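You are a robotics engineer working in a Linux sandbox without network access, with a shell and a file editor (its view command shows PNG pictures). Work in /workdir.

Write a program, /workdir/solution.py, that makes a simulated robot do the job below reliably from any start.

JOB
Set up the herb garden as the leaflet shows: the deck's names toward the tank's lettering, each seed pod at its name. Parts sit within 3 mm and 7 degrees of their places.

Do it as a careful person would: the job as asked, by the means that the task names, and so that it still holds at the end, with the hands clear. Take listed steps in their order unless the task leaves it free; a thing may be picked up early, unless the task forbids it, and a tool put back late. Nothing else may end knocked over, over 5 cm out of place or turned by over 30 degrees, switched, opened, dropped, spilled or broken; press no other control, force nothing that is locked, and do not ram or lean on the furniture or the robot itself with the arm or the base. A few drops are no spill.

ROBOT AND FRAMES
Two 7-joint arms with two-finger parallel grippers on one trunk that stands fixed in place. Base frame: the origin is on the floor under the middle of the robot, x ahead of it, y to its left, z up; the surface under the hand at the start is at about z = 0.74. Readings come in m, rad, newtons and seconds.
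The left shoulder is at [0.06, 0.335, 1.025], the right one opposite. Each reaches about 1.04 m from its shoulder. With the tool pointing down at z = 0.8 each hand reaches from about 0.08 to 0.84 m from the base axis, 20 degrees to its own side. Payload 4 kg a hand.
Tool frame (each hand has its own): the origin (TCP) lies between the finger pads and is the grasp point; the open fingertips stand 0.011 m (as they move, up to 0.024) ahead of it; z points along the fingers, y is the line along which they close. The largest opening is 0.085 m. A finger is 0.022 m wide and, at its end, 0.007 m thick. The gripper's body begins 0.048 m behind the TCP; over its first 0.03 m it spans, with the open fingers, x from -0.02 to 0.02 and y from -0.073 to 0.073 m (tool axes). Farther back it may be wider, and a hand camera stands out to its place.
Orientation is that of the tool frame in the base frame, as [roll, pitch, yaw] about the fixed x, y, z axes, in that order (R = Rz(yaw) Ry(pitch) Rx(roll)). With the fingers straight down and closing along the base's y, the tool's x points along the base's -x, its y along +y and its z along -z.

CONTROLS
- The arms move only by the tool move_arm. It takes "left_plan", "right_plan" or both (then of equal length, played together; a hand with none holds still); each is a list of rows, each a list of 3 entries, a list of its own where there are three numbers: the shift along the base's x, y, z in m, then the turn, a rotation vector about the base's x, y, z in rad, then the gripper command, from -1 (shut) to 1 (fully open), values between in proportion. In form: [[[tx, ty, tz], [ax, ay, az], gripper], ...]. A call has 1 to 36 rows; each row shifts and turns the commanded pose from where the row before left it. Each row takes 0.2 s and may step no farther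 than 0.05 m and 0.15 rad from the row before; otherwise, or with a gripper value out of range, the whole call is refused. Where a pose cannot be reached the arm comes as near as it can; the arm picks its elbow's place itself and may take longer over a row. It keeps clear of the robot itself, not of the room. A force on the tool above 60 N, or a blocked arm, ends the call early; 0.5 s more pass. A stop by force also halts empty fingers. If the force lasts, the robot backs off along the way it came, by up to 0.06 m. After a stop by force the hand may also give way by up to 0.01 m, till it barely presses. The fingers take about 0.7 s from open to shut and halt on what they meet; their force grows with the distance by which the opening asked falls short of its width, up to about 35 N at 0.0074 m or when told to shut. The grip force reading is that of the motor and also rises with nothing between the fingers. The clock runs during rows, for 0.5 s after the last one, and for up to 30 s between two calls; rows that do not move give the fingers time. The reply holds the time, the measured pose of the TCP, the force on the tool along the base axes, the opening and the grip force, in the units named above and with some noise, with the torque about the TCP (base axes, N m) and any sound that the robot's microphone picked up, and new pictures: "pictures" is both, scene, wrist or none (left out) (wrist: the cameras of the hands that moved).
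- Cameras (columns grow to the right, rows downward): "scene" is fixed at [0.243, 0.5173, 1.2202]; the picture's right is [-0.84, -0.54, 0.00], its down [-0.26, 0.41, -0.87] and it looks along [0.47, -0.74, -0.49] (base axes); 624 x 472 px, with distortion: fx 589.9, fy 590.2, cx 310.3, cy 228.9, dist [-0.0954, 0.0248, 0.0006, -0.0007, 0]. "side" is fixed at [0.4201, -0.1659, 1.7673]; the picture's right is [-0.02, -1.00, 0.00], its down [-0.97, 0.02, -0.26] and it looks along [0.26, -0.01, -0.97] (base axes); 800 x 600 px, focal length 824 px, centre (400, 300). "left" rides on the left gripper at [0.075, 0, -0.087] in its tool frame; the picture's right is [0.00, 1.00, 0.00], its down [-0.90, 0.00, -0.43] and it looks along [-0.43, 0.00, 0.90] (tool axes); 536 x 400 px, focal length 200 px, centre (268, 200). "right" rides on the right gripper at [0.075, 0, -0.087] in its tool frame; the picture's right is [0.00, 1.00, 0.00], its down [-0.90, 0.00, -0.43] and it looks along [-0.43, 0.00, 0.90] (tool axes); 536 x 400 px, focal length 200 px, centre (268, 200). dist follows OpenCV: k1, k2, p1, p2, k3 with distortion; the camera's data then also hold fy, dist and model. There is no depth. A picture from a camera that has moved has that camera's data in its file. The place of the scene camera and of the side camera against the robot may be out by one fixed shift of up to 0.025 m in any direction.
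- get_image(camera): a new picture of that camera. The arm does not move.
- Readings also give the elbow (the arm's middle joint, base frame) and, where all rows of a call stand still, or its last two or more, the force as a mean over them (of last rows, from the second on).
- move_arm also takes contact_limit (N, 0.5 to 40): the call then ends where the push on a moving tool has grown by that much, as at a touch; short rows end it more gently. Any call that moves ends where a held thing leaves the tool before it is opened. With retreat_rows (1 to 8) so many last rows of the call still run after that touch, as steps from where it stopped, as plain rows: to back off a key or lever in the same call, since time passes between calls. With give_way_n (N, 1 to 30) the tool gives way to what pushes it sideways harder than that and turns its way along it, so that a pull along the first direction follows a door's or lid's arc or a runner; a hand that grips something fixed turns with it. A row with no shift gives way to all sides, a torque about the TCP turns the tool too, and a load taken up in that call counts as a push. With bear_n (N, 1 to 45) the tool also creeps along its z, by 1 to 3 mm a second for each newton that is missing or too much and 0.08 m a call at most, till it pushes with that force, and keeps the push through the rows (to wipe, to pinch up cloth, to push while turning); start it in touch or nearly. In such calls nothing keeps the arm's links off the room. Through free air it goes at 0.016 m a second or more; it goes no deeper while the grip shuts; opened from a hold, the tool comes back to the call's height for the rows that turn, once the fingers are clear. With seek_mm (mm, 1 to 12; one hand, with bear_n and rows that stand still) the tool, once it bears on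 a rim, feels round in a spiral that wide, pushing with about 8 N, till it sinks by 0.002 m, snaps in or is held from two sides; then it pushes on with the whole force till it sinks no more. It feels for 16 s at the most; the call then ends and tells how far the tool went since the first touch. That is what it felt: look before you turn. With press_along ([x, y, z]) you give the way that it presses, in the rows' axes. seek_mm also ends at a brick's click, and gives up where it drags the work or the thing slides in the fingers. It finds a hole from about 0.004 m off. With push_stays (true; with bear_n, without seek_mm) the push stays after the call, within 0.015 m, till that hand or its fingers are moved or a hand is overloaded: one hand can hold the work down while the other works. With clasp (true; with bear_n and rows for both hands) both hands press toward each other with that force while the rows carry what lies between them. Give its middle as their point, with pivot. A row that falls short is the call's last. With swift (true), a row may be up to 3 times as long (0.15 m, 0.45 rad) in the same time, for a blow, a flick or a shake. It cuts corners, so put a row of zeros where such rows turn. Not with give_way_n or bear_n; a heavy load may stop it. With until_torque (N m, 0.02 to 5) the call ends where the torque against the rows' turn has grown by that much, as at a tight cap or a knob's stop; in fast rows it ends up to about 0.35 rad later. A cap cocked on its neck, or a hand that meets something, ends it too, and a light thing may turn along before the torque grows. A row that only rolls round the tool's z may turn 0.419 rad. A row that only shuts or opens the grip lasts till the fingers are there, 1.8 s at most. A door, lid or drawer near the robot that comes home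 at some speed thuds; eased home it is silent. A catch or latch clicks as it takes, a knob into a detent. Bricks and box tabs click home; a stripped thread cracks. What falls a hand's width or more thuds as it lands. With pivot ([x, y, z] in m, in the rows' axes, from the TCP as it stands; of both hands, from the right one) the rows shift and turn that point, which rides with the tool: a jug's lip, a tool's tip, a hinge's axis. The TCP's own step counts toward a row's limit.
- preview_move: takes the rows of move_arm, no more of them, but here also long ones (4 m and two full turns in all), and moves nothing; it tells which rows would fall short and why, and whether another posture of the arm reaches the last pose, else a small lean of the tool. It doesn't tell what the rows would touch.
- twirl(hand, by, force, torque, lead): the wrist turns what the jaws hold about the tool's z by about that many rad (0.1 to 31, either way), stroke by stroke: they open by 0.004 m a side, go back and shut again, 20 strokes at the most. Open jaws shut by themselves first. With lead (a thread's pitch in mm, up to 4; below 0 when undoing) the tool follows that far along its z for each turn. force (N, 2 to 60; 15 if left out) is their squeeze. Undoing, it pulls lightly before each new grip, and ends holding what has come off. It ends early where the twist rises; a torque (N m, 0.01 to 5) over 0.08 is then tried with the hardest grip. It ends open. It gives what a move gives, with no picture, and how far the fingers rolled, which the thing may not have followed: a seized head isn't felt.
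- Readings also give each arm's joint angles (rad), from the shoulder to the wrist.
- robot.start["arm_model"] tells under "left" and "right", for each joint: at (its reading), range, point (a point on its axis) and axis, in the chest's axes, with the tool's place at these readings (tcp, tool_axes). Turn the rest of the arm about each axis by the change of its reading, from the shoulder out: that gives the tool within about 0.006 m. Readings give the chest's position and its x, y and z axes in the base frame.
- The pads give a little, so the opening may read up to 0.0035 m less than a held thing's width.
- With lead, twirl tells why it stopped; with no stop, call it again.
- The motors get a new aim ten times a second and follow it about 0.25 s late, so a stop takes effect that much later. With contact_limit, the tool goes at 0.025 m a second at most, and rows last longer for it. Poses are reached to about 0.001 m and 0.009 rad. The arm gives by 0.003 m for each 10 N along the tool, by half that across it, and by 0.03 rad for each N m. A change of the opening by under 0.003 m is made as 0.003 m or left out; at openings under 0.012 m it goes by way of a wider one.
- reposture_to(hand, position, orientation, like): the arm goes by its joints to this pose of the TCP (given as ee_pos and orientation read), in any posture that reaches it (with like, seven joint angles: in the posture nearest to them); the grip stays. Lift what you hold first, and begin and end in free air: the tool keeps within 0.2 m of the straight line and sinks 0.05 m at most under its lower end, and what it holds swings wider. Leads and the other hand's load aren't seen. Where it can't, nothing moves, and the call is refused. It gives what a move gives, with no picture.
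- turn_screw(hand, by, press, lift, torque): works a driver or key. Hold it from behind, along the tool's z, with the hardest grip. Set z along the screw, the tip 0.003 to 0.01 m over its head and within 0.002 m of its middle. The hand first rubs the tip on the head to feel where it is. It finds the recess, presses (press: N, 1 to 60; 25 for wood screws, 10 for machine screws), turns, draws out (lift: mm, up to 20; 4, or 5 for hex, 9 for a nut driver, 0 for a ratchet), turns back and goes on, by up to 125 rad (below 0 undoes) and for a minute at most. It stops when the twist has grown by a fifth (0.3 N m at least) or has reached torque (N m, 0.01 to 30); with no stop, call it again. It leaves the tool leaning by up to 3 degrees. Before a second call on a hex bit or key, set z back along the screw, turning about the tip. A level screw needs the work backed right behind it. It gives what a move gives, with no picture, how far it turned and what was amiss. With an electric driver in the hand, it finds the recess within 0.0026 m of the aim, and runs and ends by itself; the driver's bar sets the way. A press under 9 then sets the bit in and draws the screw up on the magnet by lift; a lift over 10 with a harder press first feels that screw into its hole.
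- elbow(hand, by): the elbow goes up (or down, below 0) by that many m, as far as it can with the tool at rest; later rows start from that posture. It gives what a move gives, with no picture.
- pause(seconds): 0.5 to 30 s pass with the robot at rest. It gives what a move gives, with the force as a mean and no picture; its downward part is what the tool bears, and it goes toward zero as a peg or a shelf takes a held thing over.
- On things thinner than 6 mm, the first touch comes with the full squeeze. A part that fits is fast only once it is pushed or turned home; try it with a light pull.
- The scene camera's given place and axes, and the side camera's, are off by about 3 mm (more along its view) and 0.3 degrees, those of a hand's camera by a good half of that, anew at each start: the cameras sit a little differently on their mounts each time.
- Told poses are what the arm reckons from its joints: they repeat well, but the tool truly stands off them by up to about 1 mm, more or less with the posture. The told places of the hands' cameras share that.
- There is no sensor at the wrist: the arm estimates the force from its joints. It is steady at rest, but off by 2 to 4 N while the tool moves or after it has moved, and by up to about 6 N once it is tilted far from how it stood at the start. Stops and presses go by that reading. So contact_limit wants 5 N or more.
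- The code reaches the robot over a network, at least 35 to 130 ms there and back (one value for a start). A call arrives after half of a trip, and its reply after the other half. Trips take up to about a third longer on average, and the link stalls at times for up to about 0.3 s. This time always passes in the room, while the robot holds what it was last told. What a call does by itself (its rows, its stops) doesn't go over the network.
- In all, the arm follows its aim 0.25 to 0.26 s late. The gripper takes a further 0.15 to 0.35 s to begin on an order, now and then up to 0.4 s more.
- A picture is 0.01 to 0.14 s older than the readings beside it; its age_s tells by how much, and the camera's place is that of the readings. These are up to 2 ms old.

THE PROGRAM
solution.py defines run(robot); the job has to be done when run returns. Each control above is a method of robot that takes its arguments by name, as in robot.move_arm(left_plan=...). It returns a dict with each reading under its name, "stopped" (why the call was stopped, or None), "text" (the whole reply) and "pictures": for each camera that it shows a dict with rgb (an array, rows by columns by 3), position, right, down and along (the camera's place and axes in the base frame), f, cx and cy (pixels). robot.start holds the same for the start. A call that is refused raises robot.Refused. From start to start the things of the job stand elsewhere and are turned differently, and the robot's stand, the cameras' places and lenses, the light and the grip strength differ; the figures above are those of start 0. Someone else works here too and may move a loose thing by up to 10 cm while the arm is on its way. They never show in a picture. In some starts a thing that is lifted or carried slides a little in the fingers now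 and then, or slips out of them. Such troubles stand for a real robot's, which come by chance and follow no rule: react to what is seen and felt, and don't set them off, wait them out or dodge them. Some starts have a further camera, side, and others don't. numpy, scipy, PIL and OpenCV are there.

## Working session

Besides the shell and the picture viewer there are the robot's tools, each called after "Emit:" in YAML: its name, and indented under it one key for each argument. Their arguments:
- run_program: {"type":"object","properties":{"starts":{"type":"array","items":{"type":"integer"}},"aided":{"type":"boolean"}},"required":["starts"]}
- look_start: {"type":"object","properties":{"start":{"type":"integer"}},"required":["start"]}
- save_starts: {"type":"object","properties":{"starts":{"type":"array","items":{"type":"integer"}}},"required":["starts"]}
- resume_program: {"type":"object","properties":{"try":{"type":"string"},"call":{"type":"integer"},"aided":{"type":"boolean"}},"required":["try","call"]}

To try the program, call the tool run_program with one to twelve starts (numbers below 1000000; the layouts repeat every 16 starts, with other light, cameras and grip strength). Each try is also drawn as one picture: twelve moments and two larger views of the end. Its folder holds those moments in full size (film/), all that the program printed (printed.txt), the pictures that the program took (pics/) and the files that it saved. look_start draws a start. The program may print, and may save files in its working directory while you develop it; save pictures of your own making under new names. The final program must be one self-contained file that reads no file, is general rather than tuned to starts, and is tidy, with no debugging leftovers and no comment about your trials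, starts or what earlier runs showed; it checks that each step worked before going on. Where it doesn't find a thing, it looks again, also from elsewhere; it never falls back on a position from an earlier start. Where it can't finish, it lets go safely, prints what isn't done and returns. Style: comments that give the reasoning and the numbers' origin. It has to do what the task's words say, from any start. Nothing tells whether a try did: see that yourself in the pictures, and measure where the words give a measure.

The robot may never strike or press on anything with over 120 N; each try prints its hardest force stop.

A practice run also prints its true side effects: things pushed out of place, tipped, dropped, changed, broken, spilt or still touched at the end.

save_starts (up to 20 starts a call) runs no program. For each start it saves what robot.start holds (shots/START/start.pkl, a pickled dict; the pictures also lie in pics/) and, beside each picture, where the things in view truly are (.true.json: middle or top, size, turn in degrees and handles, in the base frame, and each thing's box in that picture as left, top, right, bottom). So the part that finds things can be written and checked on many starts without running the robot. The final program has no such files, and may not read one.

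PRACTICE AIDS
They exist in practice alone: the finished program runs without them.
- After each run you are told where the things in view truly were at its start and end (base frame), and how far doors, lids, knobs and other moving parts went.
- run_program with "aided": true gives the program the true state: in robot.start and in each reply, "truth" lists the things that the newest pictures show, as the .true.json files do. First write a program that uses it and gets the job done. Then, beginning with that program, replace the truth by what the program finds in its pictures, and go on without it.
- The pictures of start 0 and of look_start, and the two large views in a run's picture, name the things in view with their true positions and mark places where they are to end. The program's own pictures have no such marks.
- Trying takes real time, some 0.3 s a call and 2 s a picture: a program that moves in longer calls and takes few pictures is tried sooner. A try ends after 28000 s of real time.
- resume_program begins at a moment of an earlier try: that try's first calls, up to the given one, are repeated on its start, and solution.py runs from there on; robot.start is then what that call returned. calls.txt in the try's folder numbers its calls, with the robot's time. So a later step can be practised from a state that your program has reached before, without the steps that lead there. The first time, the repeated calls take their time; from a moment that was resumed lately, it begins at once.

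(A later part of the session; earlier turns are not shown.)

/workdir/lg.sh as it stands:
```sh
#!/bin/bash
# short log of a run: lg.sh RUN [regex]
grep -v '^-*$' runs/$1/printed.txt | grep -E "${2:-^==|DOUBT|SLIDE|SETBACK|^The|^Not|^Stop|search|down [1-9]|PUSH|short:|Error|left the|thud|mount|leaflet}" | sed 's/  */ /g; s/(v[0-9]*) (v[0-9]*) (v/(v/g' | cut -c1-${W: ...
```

Emit:
run_program:
  starts: [9,10,11,12,13,14,15,24]
  aided: true

```text
start 9: the program ran to its end; ended at 3120 s after 2239 calls; force stops 0; side effects: none; picture: runs/013_start9/film.png
truly, at the start (base frame, m): garden tank middle [0.698, -0.134, 0.77], turned -90.0 degrees; water pump middle [0.535, 0.083, 0.763], turned -103.0 degrees; planting deck middle [0.532, -0.142, 0.754], turned -80.0 degrees; grow basket middle [0.659, 0.062, 0.759], turned -100.0 degrees; basil pod middle [0.452, -0.396, 0.764], turned -75.0 degrees; grow dome middle [0.603, -0.34, 0.758], turned -117.0 degrees; grow basket middle [0.667, 0.138, 0.759], turned -91.0 degrees; dill pod middle [0.526, -0.347, 0.764], turned -83.0 degrees; grow dome middle [0.62, -0.441, 0.758], turned -81.0 degrees; grow basket middle [0.718, 0.046, 0.759], turned -88.0 degrees; chive pod middle [0.448, -0.342, 0.764], turned -77.0 degrees; grow dome middle [0.72, -0.323, 0.758], turned -108.0 degrees; grow basket middle [0.779, 0.095, 0.759], turned -119.0 degrees; thyme pod middle [0.526, -0.449, 0.764], turned -89.0 degrees; grow dome middle [0.697, -0.44, 0.758], turned -73.0 degrees; lamp post middle [0.599, 0.142, 0.747], turned 1.0 degrees
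truly, at the end (base frame, m): garden tank middle [0.698, -0.134, 0.77], turned -90.0 degrees; water pump middle [0.685, -0.134, 0.767], turned -89.0 degrees; planting deck middle [0.685, -0.134, 0.807], turned -90.0 degrees; grow basket middle [0.692, -0.232, 0.795], turned -84.0 degrees; basil pod middle [0.692, -0.037, 0.804], turned -45.0 degrees; grow dome middle [0.692, -0.231, 0.822], turned -102.0 degrees; grow basket middle [0.691, -0.095, 0.795], turned -61.0 degrees; dill pod middle [0.692, -0.095, 0.804], turned -50.0 degrees; grow dome middle [0.693, -0.174, 0.822], turned -51.0 degrees; grow basket middle [0.692, -0.174, 0.795], turned -103.0 degrees; chive pod middle [0.693, -0.174, 0.804], turned -63.0 degrees; grow dome middle [0.692, -0.036, 0.822], turned -123.0 degrees; grow basket middle [0.691, -0.036, 0.795], turned -150.0 degrees; thyme pod middle [0.692, -0.232, 0.804], turned -57.0 degrees; grow dome middle [0.691, -0.095, 0.822], turned -42.0 degrees; lamp post middle [0.754, -0.134, 0.845], turned -90.0 degrees
72.3 -38. ] yaw -15.5/-84 tilt 81.0/0 z 0.776>
 search basil m0.17 n76  <[-31.2 10.6 24.2] yaw -0.0/-45 tilt 0.0/0 z 0.78>
 search dill m0.23 n21  <[-42.8  2.9 -52.5] yaw 90.0/-50 tilt 90.0/0 z 0.78>
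 search chive m0.16 n79  <[-31.5 -7.3 24.2] yaw -0.0/-63 tilt 0.0/0 z 0.78>
 search thyme m0.18 n53  <[-21.  -0.6 11.8] yaw -92.6/-57 tilt 90.0/0 z 0.78>
  (v195)  (v196)  (v197)  (v198)  (v199)  (v200)  (v201)  (v202) search basket m0.44 n66  <[ -55. -372.5 -38. ] yaw -17.8/-84 tilt 81.0/0 z 0.776>
 search basket m0.44 n66  <[ -55. -372.5 -38. ] yaw -17.8/-84 tilt 81.0/0 z 0.776>
 search basil m0.32 n39  <[-23.5 -5.9 24.2] yaw -0.0/-45 tilt 180.0/0 z 0.78>
 search dill m0.17 n74  <[-30.9 -67.1 24.2] yaw 0.0/-50 tilt 0.0/0 z 0.78>
 search chive m0.21 n21  <[-43.3 38.9 -52.5] yaw 89.4/-63 tilt 90.0/0 z 0.78>
 search thyme m0.19 n63  <[-38.8 -30.7 24.2] yaw 0.0/-57 tilt 0.0/0 z 0.78>
Not in place: deck, basket, basket, basket, basket, basil, dill, chive, thyme, dome, dome, dome, dome, hood
------------------------------------------------------------------------------------------------------------------------------------------------------------------------------------------------------------------------------------------------------------------------------------------------------------------------------------------------------------------------------------------------------------------------------------------------------------------------------------------------------------------------------------------------------------------------------------------------------------------------------------------------------------------------------------------------------------------------------------------------------------------------------------------------------------------------------------------------------------------------------------------------------------------------------------------------------------------------------------------------------------------------------------------------------------------------------------------------------------------------------------------------------------------------------------------------------------------------------------------------------------------------------------------------------------------------------------------------------------------------------------------------------------------------------------------------------------------------------------------------------------------------------------------------------------

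start 10: the program ran to its end; ended at 1284 s after 997 calls; force stops 0; side effects: none; picture: runs/013_start10/film.png
truly, at the start (base frame, m): garden tank middle [0.71, -0.156, 0.77], turned -96.0 degrees; water pump middle [0.507, 0.02, 0.763], turned -71.0 degrees; planting deck middle [0.503, -0.168, 0.754], turned -90.0 degrees; grow basket middle [0.636, 0.035, 0.759], turned -104.0 degrees; basil pod middle [0.534, -0.485, 0.764], turned -92.0 degrees; grow dome middle [0.605, -0.364, 0.758], turned -87.0 degrees; grow basket middle [0.639, 0.114, 0.759], turned -76.0 degrees; dill pod middle [0.588, -0.275, 0.764], turned -103.0 degrees; grow dome middle [0.592, -0.447, 0.758], turned -90.0 degrees; grow basket middle [0.768, 0.03, 0.759], turned -82.0 degrees; chive pod middle [0.54, -0.441, 0.764], turned -86.0 degrees; grow dome middle [0.768, -0.357, 0.758], turned -83.0 degrees; grow basket middle [0.7, 0.108, 0.759], turned -86.0 degrees; thyme pod middle [0.516, -0.351, 0.764], turned -68.0 degrees; grow dome middle [0.701, -0.427, 0.758], turned -66.0 degrees; lamp post middle [0.56, 0.139, 0.747], turned -2.0 degrees
truly, at the end (base frame, m): garden tank middle [0.71, -0.156, 0.77], turned -96.0 degrees; water pump middle [0.697, -0.154, 0.767], turned -95.0 degrees; planting deck middle [0.698, -0.154, 0.807], turned -95.0 degrees; grow basket middle [0.694, -0.252, 0.795], turned -125.0 degrees; basil pod middle [0.712, -0.057, 0.804], turned -80.0 degrees; grow dome middle [0.7, -0.193, 0.822], turned -63.0 degrees; grow basket middle [0.699, -0.194, 0.795], turned -52.0 degrees; dill pod middle [0.707, -0.114, 0.804], turned -76.0 degrees; grow dome middle [0.694, -0.251, 0.822], turned -66.0 degrees; grow basket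 middle [0.712, -0.056, 0.795], turned -103.0 degrees; chive pod middle [0.7, -0.194, 0.804], turned -31.0 degrees; grow dome middle [0.713, -0.056, 0.822], turned -60.0 degrees; grow basket middle [0.707, -0.115, 0.795], turned -49.0 degrees; thyme pod middle [0.694, -0.252, 0.804], turned -57.0 degrees; grow dome middle [0.707, -0.114, 0.822], turned -41.0 degrees; lamp post middle [0.765, -0.161, 0.845], turned -96.0 degrees
0.0 -167.8] was [641.0 -623.6 826.0 | 0.1 -0.0 -167.9]
  (v128) held hood m0.68 n95 [ 0.1 -0.1 -0.2][ 0.1 0.1 -0. ] [765.4 -159.1 951.2 | 0.5 0.2 -95.9] was [765.4 -159.2 950.9 | 0.3 0.1 -96.0]
 refit deck m0.49 n124 [ 8.7 -0.9 0. ][-0. -0. -0.1] <[ 8.7 -0.9 0.5] yaw -95.7/-95 tilt 0.0/0 z 0.793>
  (v129) held hood m0.76 n95 [ 0.2 -0.1 -0.2][ 0.1 0.1 -0. ] [764.3 -162.2 932.5 | 0.8 0.3 -95.8] was [764.2 -162.3 932.3 | 0.7 0.2 -95.8]
 refit deck m0.84 n88 [0.1 0.2 0. ][ 0. -0. -0.1] <[-0.  0.1 0.5] yaw -95.7/-95 tilt 0.0/0 z 0.793>
   ! right 1253.3 TOUCH6 []
   ! right 1256.2 TOUCH8 []
 down 0 short 0 [ 0.4 -1.1 24.4][-0. -0.2 0.1] [764.2 -161.7 900.9 | 0.1 0.1 -96.1]
   ! right 1263.0 TOUCH7 []
 down 1 short 0 [0.3 0.3 0.6][ 0.4 -0.1 0.1] [764.2 -161.7 900.9 | 0.1 0.1 -96.1]
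  (v130) refit hood m0.67 n246 [-0.2 0.6 -0. ][-0. -0.  0.1] [764.5 -161.0 901.0 | 0.7 0.2 -95.8]
  (v131)  (v132)  (v133) search hood m0.94 n516 seated [764.6 -161.0 902.0 | 2.8 0.0 -95.7]
The garden is set up.
------------------------------------------------------------------------------------------------------------------------------------------------------------------------------------------------------------------------------------------------------------------------------------------------------------------------------------------------------------------------------------------------------------------------------------------------------------------------------------------------------------------------------------------------------------------------------------------------------------------------------------------------------------------------------------------------------------------------------------------------------------------------------------------------------------------------------------------------------------------------------------------------------------------------------------------------------------------------------------------------------------------------------------------------------------------------------------------------------------------------------------------------------------------------------------------------------------------------------------------------------------------------------------------------------------------------------------------------------------------------------------------------------------------------------------------------------------------------------------------------------------------------------------------------------------

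start 11: the program ran to its end; ended at 799 s after 567 calls; force stops 0; side effects: none; picture: runs/013_start11/film.png
truly, at the start (base frame, m): garden tank middle [0.703, -0.171, 0.77], turned -97.0 degrees; water pump middle [0.505, 0.101, 0.763], turned -75.0 degrees; planting deck middle [0.505, -0.149, 0.754], turned -101.0 degrees; grow basket middle [0.673, 0.026, 0.759], turned -80.0 degrees; basil pod middle [0.527, -0.443, 0.764], turned -80.0 degrees; grow dome middle [0.613, -0.362, 0.758], turned -92.0 degrees; grow basket middle [0.652, 0.119, 0.759], turned -107.0 degrees; dill pod middle [0.562, -0.323, 0.764], turned -89.0 degrees; grow dome middle [0.621, -0.442, 0.758], turned -81.0 degrees; grow basket middle [0.785, 0.027, 0.759], turned -94.0 degrees; chive pod middle [0.492, -0.329, 0.764], turned -80.0 degrees; grow dome middle [0.73, -0.36, 0.758], turned -111.0 degrees; grow basket middle [0.756, 0.162, 0.759], turned -77.0 degrees; thyme pod middle [0.479, -0.4, 0.764], turned -108.0 degrees; grow dome middle [0.738, -0.474, 0.758], turned -122.0 degrees; lamp post middle [0.559, 0.099, 0.747], turned 6.0 degrees
truly, at the end (base frame, m): garden tank middle [0.703, -0.171, 0.77], turned -97.0 degrees; water pump middle [0.689, -0.169, 0.767], turned -97.0 degrees; planting deck middle [0.69, -0.17, 0.807], turned -97.0 degrees; grow basket middle [0.685, -0.269, 0.795], turned -89.0 degrees; basil pod middle [0.709, -0.075, 0.804], turned -41.0 degrees; grow dome middle [0.685, -0.269, 0.822], turned -84.0 degrees; grow basket middle [0.691, -0.211, 0.795], turned -112.0 degrees; dill pod middle [0.702, -0.131, 0.804], turned -67.0 degrees; grow dome middle [0.692, -0.211, 0.822], turned -58.0 degrees; grow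 basket middle [0.702, -0.131, 0.795], turned -55.0 degrees; chive pod middle [0.691, -0.211, 0.804], turned -75.0 degrees; grow dome middle [0.702, -0.131, 0.822], turned -88.0 degrees; grow basket middle [0.709, -0.074, 0.795], turned -97.0 degrees; thyme pod middle [0.685, -0.269, 0.804], turned -82.0 degrees; grow dome middle [0.709, -0.074, 0.822], turned -83.0 degrees; lamp post middle [0.757, -0.177, 0.845], turned -97.0 degrees
-0.4 -0.8 0. ][-0. -0. -0.1] [587.7 -587.7 740.0 | -0.0 -0.0 -176.4]
 gap 0.0315 30.1
  (v112) held hood m0.85 n111 [0.1 0.3 0.2][ 0.1 -0.5 -0.1] [588.4 -587.8 861.5 | -0.3 0.2 -176.6] was [588.6 -587.6 861.7 | 0.1 0.1 -176.7]
  (v113) held hood m0.82 n111 [-0.2 0.  0.3][ 0. -0.3 0. ] [758.3 -177.6 945.1 | 0.5 -0.7 -97.0] was [758.4 -177.6 945.4 | 0.8 -0.7 -96.9]
 refit deck m0.70 n110 [-1.4 1. -0. ][0. 0. 0.1] <[0.7 1.2 0.5] yaw -97.1/-97 tilt 0.0/0 z 0.793>
  (v114) held hood m0.79 n112 [0.1 0. 0.1][ 0. -0.2 0.1] [758.2 -175.4 931.7 | 0.2 -0.5 -96.7] was [758.2 -175.4 931.9 | 0.4 -0.5 -96.6]
 refit deck m0.87 n94 [-0.5 0.1 -0. ][ 0. 0. -0.] <[0.2 1.4 0.5] yaw -97.1/-97 tilt 0.0/0 z 0.793>
 down 0 short 0 [ 0.6 0.3 -0.6][-0.1 -0.  0.3] [757.1 -175.4 901.9 | 1.1 -0.8 -96.9]
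  (v115) refit hood m0.59 n241 [-0.5 0.5 -0. ][-0.  0. -0.3] [757.0 -175.3 901.0 | 0.5 -0.7 -97.1]
  (v116)  (v117)  (v118) search hood m0.88 n503 seated [756.9 -175.3 901.2 | 2.9 -0.7 -97.1]
The garden is set up.
------------------------------------------------------------------------------------------------------------------------------------------------------------------------------------------------------------------------------------------------------------------------------------------------------------------------------------------------------------------------------------------------------------------------------------------------------------------------------------------------------------------------------------------------------------------------------------------------------------------------------------------------------------------------------------------------------------------------------------------------------------------------------------------------------------------------------------------------------------------------------------------------------------------------------------------------------------------------------------------------------------------------------------------------------------------------------------------------------------------------------------------------------------------------------------------------------------------------------------------------------------------------------------------------------------------------------------------------------------------------------------------------------------------------------------------------------------------------------------------------------------------------------------------------------------

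start 12: the program ran to its end; ended at 850 s after 611 calls; force stops 0; side effects: none; picture: runs/013_start12/film.png
truly, at the start (base frame, m): garden tank middle [0.695, -0.145, 0.77], turned -107.0 degrees; water pump middle [0.51, 0.09, 0.763], turned -71.0 degrees; planting deck middle [0.496, -0.14, 0.754], turned -88.0 degrees; grow basket middle [0.664, 0.04, 0.759], turned -90.0 degrees; basil pod middle [0.492, -0.387, 0.764], turned -91.0 degrees; grow dome middle [0.618, -0.337, 0.758], turned -107.0 degrees; grow basket middle [0.671, 0.156, 0.759], turned -104.0 degrees; dill pod middle [0.559, -0.341, 0.764], turned -102.0 degrees; grow dome middle [0.607, -0.408, 0.758], turned -85.0 degrees; grow basket middle [0.734, 0.04, 0.759], turned -95.0 degrees; chive pod middle [0.455, -0.348, 0.764], turned -93.0 degrees; grow dome middle [0.763, -0.342, 0.758], turned -84.0 degrees; grow basket middle [0.764, 0.101, 0.759], turned -120.0 degrees; thyme pod middle [0.539, -0.414, 0.764], turned -103.0 degrees; grow dome middle [0.689, -0.4, 0.758], turned -110.0 degrees; lamp post middle [0.603, 0.148, 0.747], turned -9.0 degrees
truly, at the end (base frame, m): garden tank middle [0.695, -0.145, 0.77], turned -107.0 degrees; water pump middle [0.683, -0.14, 0.767], turned -107.0 degrees; planting deck middle [0.683, -0.14, 0.807], turned -107.0 degrees; grow basket middle [0.659, -0.235, 0.795], turned -107.0 degrees; basil pod middle [0.717, -0.046, 0.804], turned -63.0 degrees; grow dome middle [0.676, -0.18, 0.822], turned -95.0 degrees; grow basket middle [0.7, -0.104, 0.795], turned -107.0 degrees; dill pod middle [0.701, -0.104, 0.804], turned -73.0 degrees; grow dome middle [0.659, -0.235, 0.822], turned -72.0 degrees;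 grow basket middle [0.676, -0.18, 0.795], turned -80.0 degrees; grow dome middle [0.718, -0.046, 0.822], turned -56.0 degrees; grow basket middle [0.718, -0.047, 0.795], turned -138.0 degrees; thyme pod middle [0.659, -0.235, 0.804], turned -89.0 degrees; grow dome middle [0.701, -0.104, 0.822], turned -81.0 degrees; lamp post middle [0.747, -0.161, 0.845], turned 73.0 degrees; grow lamp middle [0.709, -0.148, 0.913], turned -107.0 degrees
. -0.1] [647.6 -596.0 740.0 | 0.0 -0.0 -172.3]
 gap 0.0315 38.4
  (v119) held hood m0.96 n128 [0.3 0.1 0.4][-0.1 -0.8 -0. ] [647.3 -596.5 823.9 | -0.8 0.0 -172.2] was [647.4 -596.2 824.2 | 0.1 0.1 -172.3]
  (v120) held hood m0.82 n127 [-0.2 0.1 0.1][-0.1 0.1 0. ] [747.0 -160.8 949.4 | 0.5 -0.4 -107.9] was [747.2 -160.8 949.6 | 0.4 -0.2 -107.9]
 refit deck m0.80 n108 [-1.2 0.8 0. ][-0. -0. -0.1] <[-0.8 0.2 0.5] yaw -107.3/-107 tilt 0.0/0 z 0.793>
  (v121) held hood m0.79 n128 [ 0.1 -0.  0.1][ 0. -0.3 -0. ] [747.4 -160.6 931.7 | 0.1 -0.4 -107.5] was [747.2 -160.6 931.7 | 0.4 -0.4 -107.6]
 refit deck m0.84 n92 [ 0.1 -0.1 -0. ][ 0.  0. -0.1] <[-0.6 0.1 0.5] yaw -107.3/-107 tilt 0.0/0 z 0.793>
 down 0 short 0 [ 0.3 0.3 -0.3][ 0.3 -0.1 0.1] [746.7 -159.9 901.6 | 1.3 -0.1 -107.6]
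  (v122) refit hood m0.58 n247 [ 0.3 0. -0. ][-0. -0.  0.3] [747.6 -160.2 901.0 | 0.4 -0.2 -107.3]
  (v123)  (v124)  (v125) search hood m0.93 n511 seated [746.4 -159.7 901.8 | 3.0 -0.1 -107.3]
The garden is set up.
------------------------------------------------------------------------------------------------------------------------------------------------------------------------------------------------------------------------------------------------------------------------------------------------------------------------------------------------------------------------------------------------------------------------------------------------------------------------------------------------------------------------------------------------------------------------------------------------------------------------------------------------------------------------------------------------------------------------------------------------------------------------------------------------------------------------------------------------------------------------------------------------------------------------------------------------------------------------------------------------------------------------------------------------------------------------------------------------------------------------------------------------------------------------------------------------------------------------------------------------------------------------------------------------------------------------------------------------------------------------------------------------------------------------------------------------------------------------------------------------------------------------------------------------------------

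start 13: the program ran to its end; ended at 843 s after 574 calls; force stops 0; side effects: none; picture: runs/013_start13/film.png
truly, at the start (base frame, m): garden tank middle [0.671, -0.148, 0.77], turned -95.0 degrees; water pump middle [0.515, 0.029, 0.763], turned -71.0 degrees; planting deck middle [0.515, -0.171, 0.754], turned -90.0 degrees; grow basket middle [0.636, 0.03, 0.759], turned -89.0 degrees; basil pod middle [0.49, -0.393, 0.764], turned -111.0 degrees; grow dome middle [0.618, -0.362, 0.758], turned -117.0 degrees; grow basket middle [0.668, 0.117, 0.759], turned -75.0 degrees; dill pod middle [0.529, -0.344, 0.764], turned -104.0 degrees; grow dome middle [0.559, -0.466, 0.758], turned -82.0 degrees; grow basket middle [0.749, 0.034, 0.759], turned -83.0 degrees; chive pod middle [0.485, -0.335, 0.764], turned -93.0 degrees; grow dome middle [0.795, -0.36, 0.758], turned -61.0 degrees; grow basket middle [0.85, 0.117, 0.759], turned -65.0 degrees; thyme pod middle [0.555, -0.403, 0.764], turned -65.0 degrees; grow dome middle [0.707, -0.345, 0.758], turned -103.0 degrees; lamp post middle [0.58, 0.149, 0.747], turned 13.0 degrees
truly, at the end (base frame, m): garden tank middle [0.671, -0.148, 0.77], turned -95.0 degrees; water pump middle [0.658, -0.147, 0.767], turned -95.0 degrees; planting deck middle [0.657, -0.147, 0.807], turned -95.0 degrees; grow basket middle [0.654, -0.245, 0.795], turned -107.0 degrees; basil pod middle [0.672, -0.05, 0.804], turned -84.0 degrees; grow dome middle [0.661, -0.188, 0.822], turned -92.0 degrees; grow basket middle [0.66, -0.187, 0.795], turned -62.0 degrees; dill pod middle [0.667, -0.106, 0.804], turned -51.0 degrees; grow dome middle [0.654, -0.244, 0.822], turned -53.0 degrees; grow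 basket middle [0.667, -0.106, 0.795], turned -102.0 degrees; chive pod middle [0.66, -0.187, 0.804], turned -77.0 degrees; grow dome middle [0.673, -0.05, 0.822], turned -21.0 degrees; grow basket middle [0.673, -0.05, 0.795], turned -116.0 degrees; thyme pod middle [0.654, -0.245, 0.804], turned -58.0 degrees; grow dome middle [0.667, -0.106, 0.822], turned -77.0 degrees; lamp post middle [0.725, -0.153, 0.845], turned -95.0 degrees
1 0. ][ 0.  0. -0.1] [682.1 -634.5 740.0 | 0.0 0.0 156.4]
 gap 0.0315 30.9
  (v112) held hood m0.84 n143 [-0.8 -0.1 -0. ][-0. -0.5 -0. ] [682.1 -634.8 823.8 | -0.4 0.1 156.4] was [681.7 -635.5 823.9 | 0.1 0.1 156.3]
  (v113) held hood m0.70 n140 [-0. -0. 0.][-0. -0.1 -0. ] [726.6 -152.6 949.4 | -0.3 -0.7 -96.5] was [726.6 -152.6 949.4 | -0.2 -0.6 -96.5]
 refit deck m0.86 n104 [-0.5 0.8 -0. ][-0. -0.  0.1] <[ 0.2 -0.3 0.5] yaw -95.2/-95 tilt 0.0/0 z 0.793>
  (v114) held hood m0.63 n145 [-0.1 0.  0.2][-0. -0.4 -0. ] [726.3 -151.6 932.3 | -0.6 -0.7 -96.0] was [726.4 -151.6 932.5 | -0.2 -0.7 -96.0]
 refit deck m0.85 n96 [-0.1 0.4 0. ][-0. -0. -0.] <[0.1 0.1 0.5] yaw -95.2/-95 tilt 0.0/0 z 0.793>
 down 0 short 0 [ 0.6 0.3 -0.6][-0.1 -0.1 -0. ] [726.6 -151.5 901.7 | 0.4 -0.5 -96.1]
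  (v115) refit hood m0.54 n256 [-1.1 -0.3 -0. ][0. 0. 1.] [724.8 -151.7 901.0 | -0.2 -0.6 -95.0]
  (v116)  (v117)  (v118) search hood m0.98 n508 seated [724.5 -151.7 901.6 | 2.7 -0.5 -95.2]
The garden is set up.
------------------------------------------------------------------------------------------------------------------------------------------------------------------------------------------------------------------------------------------------------------------------------------------------------------------------------------------------------------------------------------------------------------------------------------------------------------------------------------------------------------------------------------------------------------------------------------------------------------------------------------------------------------------------------------------------------------------------------------------------------------------------------------------------------------------------------------------------------------------------------------------------------------------------------------------------------------------------------------------------------------------------------------------------------------------------------------------------------------------------------------------------------------------------------------------------------------------------------------------------------------------------------------------------------------------------------------------------------------------------------------------------------------------------------------------------------------------------------------------------------------------------------------------------------------

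start 14: the program ran to its end; ended at 804 s after 572 calls; force stops 0; side effects: none; picture: runs/013_start14/film.png
truly, at the start (base frame, m): garden tank middle [0.717, -0.129, 0.77], turned -80.0 degrees; water pump middle [0.529, 0.023, 0.763], turned -56.0 degrees; planting deck middle [0.542, -0.167, 0.754], turned -93.0 degrees; grow basket middle [0.604, 0.054, 0.759], turned -81.0 degrees; basil pod middle [0.458, -0.387, 0.764], turned -62.0 degrees; grow dome middle [0.615, -0.35, 0.758], turned -83.0 degrees; grow basket middle [0.598, 0.131, 0.759], turned -96.0 degrees; dill pod middle [0.441, -0.269, 0.764], turned -105.0 degrees; grow dome middle [0.597, -0.461, 0.758], turned -78.0 degrees; grow basket middle [0.667, 0.088, 0.759], turned -69.0 degrees; chive pod middle [0.519, -0.34, 0.764], turned -96.0 degrees; grow dome middle [0.723, -0.34, 0.758], turned -79.0 degrees; grow basket middle [0.754, 0.151, 0.759], turned -86.0 degrees; thyme pod middle [0.53, -0.42, 0.764], turned -91.0 degrees; grow dome middle [0.673, -0.459, 0.758], turned -92.0 degrees; lamp post middle [0.528, 0.147, 0.747], turned 15.0 degrees
truly, at the end (base frame, m): garden tank middle [0.717, -0.129, 0.77], turned -80.0 degrees; water pump middle [0.703, -0.131, 0.767], turned -80.0 degrees; planting deck middle [0.704, -0.132, 0.807], turned -80.0 degrees; grow basket middle [0.727, -0.227, 0.795], turned -99.0 degrees; basil pod middle [0.692, -0.033, 0.804], turned -35.0 degrees; grow dome middle [0.717, -0.17, 0.822], turned -58.0 degrees; grow basket middle [0.717, -0.17, 0.795], turned -100.0 degrees; dill pod middle [0.703, -0.091, 0.804], turned -99.0 degrees; grow dome middle [0.727, -0.227, 0.822], turned -53.0 degrees; grow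 basket middle [0.704, -0.091, 0.795], turned -31.0 degrees; chive pod middle [0.717, -0.17, 0.804], turned -86.0 degrees; grow dome middle [0.693, -0.034, 0.822], turned -69.0 degrees; grow basket middle [0.693, -0.034, 0.795], turned -108.0 degrees; thyme pod middle [0.726, -0.227, 0.804], turned -66.0 degrees; grow dome middle [0.704, -0.09, 0.822], turned -52.0 degrees; lamp post middle [0.771, -0.12, 0.845], turned -80.0 degrees
.95 n140 [1. 0.7 0. ][-0. 0. 0.] [573.7 -602.6 740.0 | 0.0 0.0 175.0]
 gap 0.0316 35.7
  (v109) held hood m0.92 n104 [0.3 0.1 0.1][ 0. -0.5 0.1] [572.8 -603.1 823.9 | -0.4 -0.0 175.1] was [572.9 -602.7 823.9 | 0.1 -0.1 175.2]
  (v110) held hood m0.69 n104 [-0.1 0.  0. ][0. 0.2 0. ] [766.9 -113.3 948.6 | -0.0 -0.8 -79.6] was [766.9 -113.3 948.6 | -0.2 -0.9 -79.5]
 refit deck m0.92 n91 [ 0.2 0.7 -0. ][ 0.  0. -0.2] <[0.2 1. 0.5] yaw -80.1/-80 tilt 0.0/0 z 0.793>
  (v111) held hood m0.71 n104 [ 0.1 0. -0.1][0. 0. 0.] [771.9 -116.8 932.9 | -0.1 -0.2 -79.9] was [771.9 -116.8 932.8 | -0.1 -0.2 -79.9]
 refit deck m0.72 n89 [-0.2 0.1 -0. ][-0. 0. -0.] <[0. 1. 0.5] yaw -80.1/-80 tilt 0.0/0 z 0.793>
 down 0 short 0 [0.7 0.1 0.4][ 0.1 -0.4 -0.2] [772.1 -117.9 901.3 | 0.2 -0.6 -79.6]
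  (v112) refit hood m0.54 n247 [-0.2 -0.6 -0. ][ 0. -0. -0.2] [771.9 -118.6 901.0 | -0.1 -0.4 -79.9]
  (v113)  (v114)  (v115) search hood m0.90 n511 seated [769.7 -118.3 901.5 | 2.7 -0.1 -79.8]
The garden is set up.
------------------------------------------------------------------------------------------------------------------------------------------------------------------------------------------------------------------------------------------------------------------------------------------------------------------------------------------------------------------------------------------------------------------------------------------------------------------------------------------------------------------------------------------------------------------------------------------------------------------------------------------------------------------------------------------------------------------------------------------------------------------------------------------------------------------------------------------------------------------------------------------------------------------------------------------------------------------------------------------------------------------------------------------------------------------------------------------------------------------------------------------------------------------------------------------------------------------------------------------------------------------------------------------------------------------------------------------------------------------------------------------------------------------------------------------------------------------------------------------------------------------------------------------------------------

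start 15: the program ran to its end; ended at 779 s after 560 calls; force stops 0; side effects: none; picture: runs/013_start15/film.png
truly, at the start (base frame, m): garden tank middle [0.686, -0.142, 0.77], turned -88.0 degrees; water pump middle [0.519, 0.108, 0.763], turned -57.0 degrees; planting deck middle [0.49, -0.14, 0.754], turned -88.0 degrees; grow basket middle [0.678, 0.047, 0.759], turned -82.0 degrees; basil pod middle [0.461, -0.409, 0.764], turned -112.0 degrees; grow dome middle [0.621, -0.359, 0.758], turned -77.0 degrees; grow basket middle [0.651, 0.113, 0.759], turned -85.0 degrees; dill pod middle [0.555, -0.314, 0.764], turned -76.0 degrees; grow dome middle [0.607, -0.436, 0.758], turned -88.0 degrees; grow basket middle [0.782, 0.048, 0.759], turned -56.0 degrees; chive pod middle [0.585, -0.238, 0.764], turned -91.0 degrees; grow dome middle [0.782, -0.336, 0.758], turned -96.0 degrees; grow basket middle [0.769, 0.115, 0.759], turned -62.0 degrees; thyme pod middle [0.507, -0.394, 0.764], turned -79.0 degrees; grow dome middle [0.715, -0.434, 0.758], turned -55.0 degrees; lamp post middle [0.592, 0.104, 0.747], turned 2.0 degrees
truly, at the end (base frame, m): garden tank middle [0.686, -0.142, 0.77], turned -88.0 degrees; water pump middle [0.673, -0.142, 0.767], turned -88.0 degrees; planting deck middle [0.673, -0.142, 0.807], turned -88.0 degrees; grow basket middle [0.683, -0.239, 0.795], turned -66.0 degrees; basil pod middle [0.675, -0.043, 0.804], turned -80.0 degrees; grow dome middle [0.68, -0.18, 0.822], turned -60.0 degrees; grow basket middle [0.68, -0.181, 0.795], turned -53.0 degrees; dill pod middle [0.677, -0.1, 0.804], turned -59.0 degrees; grow dome middle [0.683, -0.239, 0.822], turned -71.0 degrees; grow basket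 middle [0.677, -0.101, 0.795], turned -84.0 degrees; chive pod middle [0.68, -0.181, 0.804], turned -24.0 degrees; grow dome middle [0.676, -0.042, 0.822], turned -63.0 degrees; grow basket middle [0.675, -0.043, 0.795], turned -88.0 degrees; thyme pod middle [0.683, -0.24, 0.804], turned -64.0 degrees; grow dome middle [0.677, -0.1, 0.822], turned -22.0 degrees; lamp post middle [0.741, -0.14, 0.845], turned -88.0 degrees
][0. 0. 0.] [620.8 -641.1 740.0 | 0.0 0.0 178.4]
 gap 0.0317 25.8
  (v109) held hood m0.94 n113 [ 0.3 -0.1 0.5][-0. -0.4 0.1] [621.1 -640.9 821.2 | -0.3 -0.1 178.7] was [621.0 -640.6 821.6 | 0.1 -0.1 178.8]
  (v110) held hood m0.89 n112 [-0.1 0.  0.2][-0. -0.2 -0. ] [743.7 -139.7 945.5 | -0.8 -0.1 -87.7] was [743.7 -139.7 945.7 | -0.6 -0.0 -87.7]
 refit deck m0.85 n103 [ 0.7 -0.3 0. ][-0.  0.  0.2] <[ 0.5 -0.2 0.5] yaw -87.5/-88 tilt 0.0/0 z 0.793>
  (v111) held hood m0.82 n112 [-0.1 -0.  0.2][-0. -0.3 -0.1] [743.6 -139.0 932.5 | -0.8 -0.1 -87.1] was [743.7 -139.0 932.8 | -0.6 -0.1 -87.2]
 refit deck m0.87 n93 [ 0.1 -0.  0. ][-0. -0. -0.] <[ 0.6 -0.2 0.5] yaw -87.6/-88 tilt 0.0/0 z 0.793>
 down 0 short 0 [ 0.3 -0.1 -0.6][-0. -0.2 0.3] [742.8 -139.5 901.4 | 0.2 -0.1 -87.4]
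  (v112) refit hood m0.56 n241 [-2.4 -0.3 -0. ][-0.  0.  0.1] [740.8 -139.8 901.0 | -0.7 -0.1 -87.3]
  (v113)  (v114)  (v115) search hood m0.93 n500 seated [740.3 -139.5 902.0 | 3.0 -0.3 -87.6]
The garden is set up.
------------------------------------------------------------------------------------------------------------------------------------------------------------------------------------------------------------------------------------------------------------------------------------------------------------------------------------------------------------------------------------------------------------------------------------------------------------------------------------------------------------------------------------------------------------------------------------------------------------------------------------------------------------------------------------------------------------------------------------------------------------------------------------------------------------------------------------------------------------------------------------------------------------------------------------------------------------------------------------------------------------------------------------------------------------------------------------------------------------------------------------------------------------------------------------------------------------------------------------------------------------------------------------------------------------------------------------------------------------------------------------------------------------------------------------------------------------------------------------------------------------------------------------------------------------

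start 24: the program ran to its end; ended at 879 s after 626 calls; force stops 0; side effects: none; picture: runs/013_start24/film.png
truly, at the start (base frame, m): garden tank middle [0.713, -0.166, 0.77], turned -76.0 degrees; water pump middle [0.462, 0.039, 0.763], turned -95.0 degrees; planting deck middle [0.493, -0.175, 0.754], turned -91.0 degrees; grow basket middle [0.794, 0.023, 0.759], turned -86.0 degrees; basil pod middle [0.46, -0.429, 0.764], turned -94.0 degrees; grow dome middle [0.598, -0.364, 0.758], turned -50.0 degrees; grow basket middle [0.649, 0.06, 0.759], turned -112.0 degrees; dill pod middle [0.536, -0.354, 0.764], turned -74.0 degrees; grow dome middle [0.586, -0.457, 0.758], turned -87.0 degrees; grow basket middle [0.847, -0.024, 0.759], turned -88.0 degrees; chive pod middle [0.483, -0.351, 0.764], turned -96.0 degrees; grow dome middle [0.738, -0.369, 0.758], turned -83.0 degrees; grow basket middle [0.613, 0.168, 0.759], turned -114.0 degrees; thyme pod middle [0.651, -0.444, 0.764], turned -78.0 degrees; grow dome middle [0.757, -0.445, 0.758], turned -57.0 degrees; lamp post middle [0.52, 0.087, 0.747], turned 9.0 degrees
truly, at the end (base frame, m): garden tank middle [0.713, -0.166, 0.77], turned -76.0 degrees; water pump middle [0.7, -0.169, 0.767], turned -76.0 degrees; planting deck middle [0.701, -0.169, 0.807], turned -76.0 degrees; grow basket middle [0.697, -0.128, 0.795], turned -119.0 degrees; basil pod middle [0.682, -0.072, 0.804], turned -65.0 degrees; grow dome middle [0.73, -0.263, 0.822], turned -37.0 degrees; grow basket middle [0.73, -0.263, 0.795], turned -142.0 degrees; dill pod middle [0.697, -0.128, 0.804], turned -59.0 degrees; grow dome middle [0.716, -0.206, 0.822], turned -58.0 degrees; grow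 basket middle [0.683, -0.072, 0.795], turned -61.0 degrees; chive pod middle [0.716, -0.206, 0.804], turned -81.0 degrees; grow dome middle [0.697, -0.128, 0.822], turned -54.0 degrees; grow basket middle [0.716, -0.206, 0.795], turned -67.0 degrees; thyme pod middle [0.73, -0.262, 0.804], turned -65.0 degrees; grow dome middle [0.683, -0.071, 0.822], turned -29.0 degrees; lamp post middle [0.766, -0.153, 0.845], turned 104.0 degrees
0.3 -0. ][ 0. -0. 0.] [679.4 -621.1 740.0 | -0.0 0.0 160.6]
 gap 0.0317 24.2
  (v124) held hood m0.94 n69 [-0.5 0. -0. ][-0. -0.3 -0.1] [679.2 -621.3 821.5 | -0.1 -0.2 160.7] was [679.0 -621.8 821.6 | 0.2 -0.1 160.7]
  (v125) held hood m0.77 n70 [-0.4 0. -0.3][-0. -0.2 -0. ] [767.8 -148.5 947.0 | 0.3 -0.3 -76.5] was [768.2 -148.4 946.8 | 0.5 -0.2 -76.5]
 refit deck m0.82 n85 [-0.5 -0.1 -0. ][-0.  0. -0.1] <[-0.6 -0.  0.5] yaw -76.2/-76 tilt 0.0/0 z 0.793>
  (v126) held hood m0.75 n70 [-0.4 0. -0.1][-0. -0.3 -0. ] [766.1 -153.0 932.8 | -0.2 -0.2 -76.6] was [766.5 -152.8 932.8 | 0.2 -0.2 -76.6]
 refit deck m0.78 n88 [-0.  0.2 -0. ][-0.  0. -0.3] <[-0.6 0.1 0.5] yaw -76.5/-76 tilt 0.0/0 z 0.793>
 down 0 short 0 [0.7 0.3 0.1][-0. -0.3 0.4] [766.8 -152.6 901.1 | -0.2 -0.1 -77.0]
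  (v127) refit hood m0.59 n242 [ 0.1 -0.1 -0. ][-0. -0.  0.7] [766.9 -152.7 901.0 | 0.1 -0.1 -76.3]
  (v128)  (v129)  (v130) search hood m0.95 n501 seated [765.1 -152.6 901.5 | 2.7 0.0 -76.3]
The garden is set up.
------------------------------------------------------------------------------------------------------------------------------------------------------------------------------------------------------------------------------------------------------------------------------------------------------------------------------------------------------------------------------------------------------------------------------------------------------------------------------------------------------------------------------------------------------------------------------------------------------------------------------------------------------------------------------------------------------------------------------------------------------------------------------------------------------------------------------------------------------------------------------------------------------------------------------------------------------------------------------------------------------------------------------------------------------------------------------------------------------------------------------------------------------------------------------------------------------------------------------------------------------------------------------------------------------------------------------------------------------------------------------------------------------------------------------------------------------------------------------------------------------------------------------------------------------------
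```

```bash
cd /workdir && W=135 ./lg.sh 013_start9 '^==|DOUBT|SLIDE|SETBACK|^The|^Not|^Stop|down [1-9]|short:|Error|left the|thud|mount|leaflet' | grep -v -E 'down [0-9]*[1-9] short' | head -70
```

```text
 (v002) (v005) (v008) (v009) (v010)mount right [0.9 0.2 -2.4 | 0.0 -0.1 0.2] 0.99 3 <[ 0.3 -0.8 0.5] yaw -80.2/-80 tilt 0.0/0 z 0.74>
 (v013)mount left [0.1 0.4 -0.2 | -0.3 0.4 -0.3] 1.0 3 <[0.7 0.3 0.5] yaw -79.8/-80 tilt 0.0/0 z 0.74>
['basil', 'dill', 'chive', 'thyme'] leaflet 0.7986692806439599 [851.0 -150.3 744.5 | -29.0 -0.0 -107.0]
== pump right cost 1.0 az 348 lean 6 tw -69 st 0.618 -> az 0 lean 6 tw -32 st 0.630 85.6 [-0.5 0.2 -0.4 1.7 0.1 1.2 -0.2]
== deck right cost 0.3 az 10 lean -0 tw -27 st 0.516 -> az 0 lean 0 tw -33 st 0.668 137.7 [ 0. 1. -0.9 1. 0.9 1.3 1.8]
== basket left cost 3.4 az 330 lean 18 tw 3 st 0.663 -> az 300 lean 18 tw -15 st 0.655 177.4 [ 0.3 0.2 0.6 1.8 -0.1 1.2 0.2]
== basket right cost 3.5 az 45 lean 18 tw -8 st 0.675 -> az 75 lean 18 tw 40 st 0.633 222.0 [-0.6 0.2 -0.6 1.7 0.1 1.2 0.3]
== basket left cost 4.8 az 315 lean 24 tw -6 st 0.600 -> az 300 lean 24 tw -6 st 0.696 266.7 [ 0. 0.2 0.3 1.8 -0. 1.2 1.2]
== basket right cost 3.1 az 60 lean 12 tw 12 st 0.665 -> az 75 lean 12 tw 51 st 0.627 312.2 [-0.9 0.3 -0.9 1.7 0.3 1.2 0.9]
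== basil right cost 2.8 az 15 lean 6 tw 9 st 0.376 -> az 45 lean 6 tw 4 st 0.678 352.1 [-0.3 1. -0.8 1.1 0.5 1.2 0.9]
== dill right cost 2.6 az 45 lean 6 tw 32 st 0.453 -> az 75 lean 6 tw 40 st 0.669 392.7 [ 0.2 1.1 -0.6 0.7 0.5 1.3 0.1]
== chive right cost 2.5 az 60 lean -0 tw 46 st 0.398 -> az 75 lean -0 tw 45 st 0.665 434.2 [ 0.1 1.1 -0.8 0.8 0.6 1.4 0.7]
== thyme right cost 2.5 az 45 lean 0 tw 44 st 0.488 -> az 75 lean -0 tw 51 st 0.654 474.1 [-0. 1.1 -0.7 0.8 0.6 1.4 0.8]
== dome right cost 0.8 az 75 lean 6 tw 59 st 0.656 -> az 60 lean 6 tw 19 st 0.684 515.3 [-0.1 1.1 -0.8 0.9 0.7 1.4 0.8]
== dome right cost 0.6 az 45 lean 6 tw 40 st 0.630 -> az 75 lean 6 tw 40 st 0.669 550.5 [ 0.2 1.1 -0.7 0.7 0.6 1.4 0.4]
== dome right cost 0.5 az 60 lean -0 tw 56 st 0.574 -> az 89 lean -0 tw 60 st 0.665 587.8 [ 0.1 1.1 -0.8 0.8 0.6 1.4 0.7]
== dome right cost 0.4 az 75 lean 0 tw 61 st 0.548 -> az 90 lean -0 tw 66 st 0.654 626.7 [-0. 1.1 -0.8 0.8 0.7 1.5 1. ]
== post left cost 4.4 az 271 lean 45 tw -60 st 0.543 -> az 180 lean -45 tw -130 st 0.663 669.1 [ 0.1 0.2 0.3 1.8 -0.1 1.2 1.3]
== hood right cost 1.9 az 249 lean 18 tw -100 st 0.644 -> az 1 lean 18 tw -30 st 0.659 728.5 [-0.2 0.5 -0.5 1.7 0. 0.4 0.4]
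 down 10 short 0 [ 0.9 -1.8 23.9][0.1 0. 0.2] [764.6 -135.5 901.4 | 0.0 0.2 -89.9]
 down 20 short 0 [-0.4 -2.7 25.1][-0. -0.4 0.2] [764.6 -135.5 901.4 | 0.0 0.2 -89.9]
 down 30 short 0 [-3.3 0.6 25.4][-0.2 -0.5 -0. ] [764.6 -135.5 901.4 | 0.0 0.2 -89.9]
The hood: it doesn't go in.
 SETBACK [762.4 -135.3 932.3 | -0.1 0.6 -89.9]
== hood right cost 2.5 az 70 lean -18 tw 80 st 0.644 -> az 180 lean -18 tw 149 st 0.669 1157.7 [-0.5 0.9 -0.3 1.2 0.5 1. 2.2]
The hood: the garden has been moved.
 SETBACK [765.1 -135.7 950.2 | 5.0 0.2 -89.9]
== hood right cost 2.1 az 249 lean 18 tw -100 st 0.643 -> az 0 lean 18 tw -31 st 0.660 1206.3 [-0.5 0.9 -0.4 1.2 0.5 1. 2.2]
 down 10 short 0 [ 0.9 -2.2 24. ][ 0.3 -0.2 -0.3] [764.4 -135.6 901.3 | 0.0 0.2 -89.9]
 down 20 short 0 [-1.4 -2.6 24.1][-0. -0.2 -0.5] [764.4 -135.6 901.3 | 0.0 0.2 -89.9]
 down 30 short 0 [-2.9 0.7 24. ][-0.1 -0.5 -0. ] [764.4 -135.6 901.3 | 0.0 0.2 -89.9]
The hood: it doesn't go in.
 SETBACK [762.4 -136.2 931.8 | 0.0 0.2 -89.4]
== hood right cost 2.5 az 69 lean -18 tw 79 st 0.644 -> az 180 lean -18 tw 149 st 0.669 1636.6 [-0.5 0.9 -0.3 1.2 0.5 1. 2.2]
The hood: the garden has been moved.
 SETBACK [764.4 -135.4 950.7 | 0.5 0.6 -90.1]
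== hood right cost 2.1 az 249 lean 18 tw -100 st 0.642 -> az 0 lean 18 tw -31 st 0.660 1685.4 [-0.5 0.9 -0.3 1.2 0.5 1. 2.2]
 down 10 short 0 [ 1. -2.2 24.1][-0. -0.2 0. ] [764.1 -135.5 901.7 | 0.3 0.2 -89.9]
 down 20 short 0 [-1.5 -2.1 23.8][-0.1 -0.1 0.3] [764.1 -135.5 901.7 | 0.3 0.2 -89.9]
 down 30 short 0 [-3. 0.9 24. ][ 0.1 -0.5 -0.1] [764.1 -135.5 901.7 | 0.3 0.2 -89.9]
The hood: it doesn't go in.
 SETBACK [762.9 -135.6 931.8 | 0.3 0.4 -89.6]
== hood right cost 4.3 az 250 lean 38 tw -100 st 0.656 -> az 0 lean 38 tw -31 st 0.565 2116.2 [-0.5 0.9 -0.3 1.2 0.4 1. 2.2]
 down 10 short 0 [ 1.7 -1.7 25.6][-0.1 -0.1 0.3] [764.5 -135.5 901.2 | 0.1 0.2 -89.9]
 down 20 short 0 [-1.8 -2.5 26.6][-0.1 -0.2 -0.1] [764.5 -135.5 901.2 | 0.1 0.2 -89.9]
 down 30 short 0 [-3.1 0.5 26.2][-0.1 0. 0.1] [764.5 -135.5 901.2 | 0.1 0.2 -89.9]
The hood: it doesn't go in.
 SETBACK [765.2 -136.1 932.1 | 0.0 0.1 -89.9]
== hood right cost 2.5 az 70 lean -18 tw 80 st 0.642 -> az 180 lean -18 tw 149 st 0.669 2550.0 [-0.4 0.9 -0. 1.2 0.2 1. 2.3]
The hood: the garden has been moved.
 SETBACK [763.1 -135.7 951.1 | -0.1 0.1 -89.9]
 (v165) DOUBT tank m0.30 n129 <[10.5 -1.2 -0. ] yaw -89.9/-90 tilt 0.0/0 z 0.74>
 (v189) (v192) (v193) (v194) DOUBT basket m0.32 n52 <[ -53.3 -364.5 -38. ] yaw -13.6/-84 tilt 81.0/0 z 0.776>
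 DOUBT basket m0.15 n56 <[-105.6 -295.6 -38.1] yaw -135.7/-84 tilt 80.9/0 z 0.776>
Not in place: deck, basket, basket, basket, basket, basil, dill, chive, thyme, dome, dome, dome, dome, hood
```

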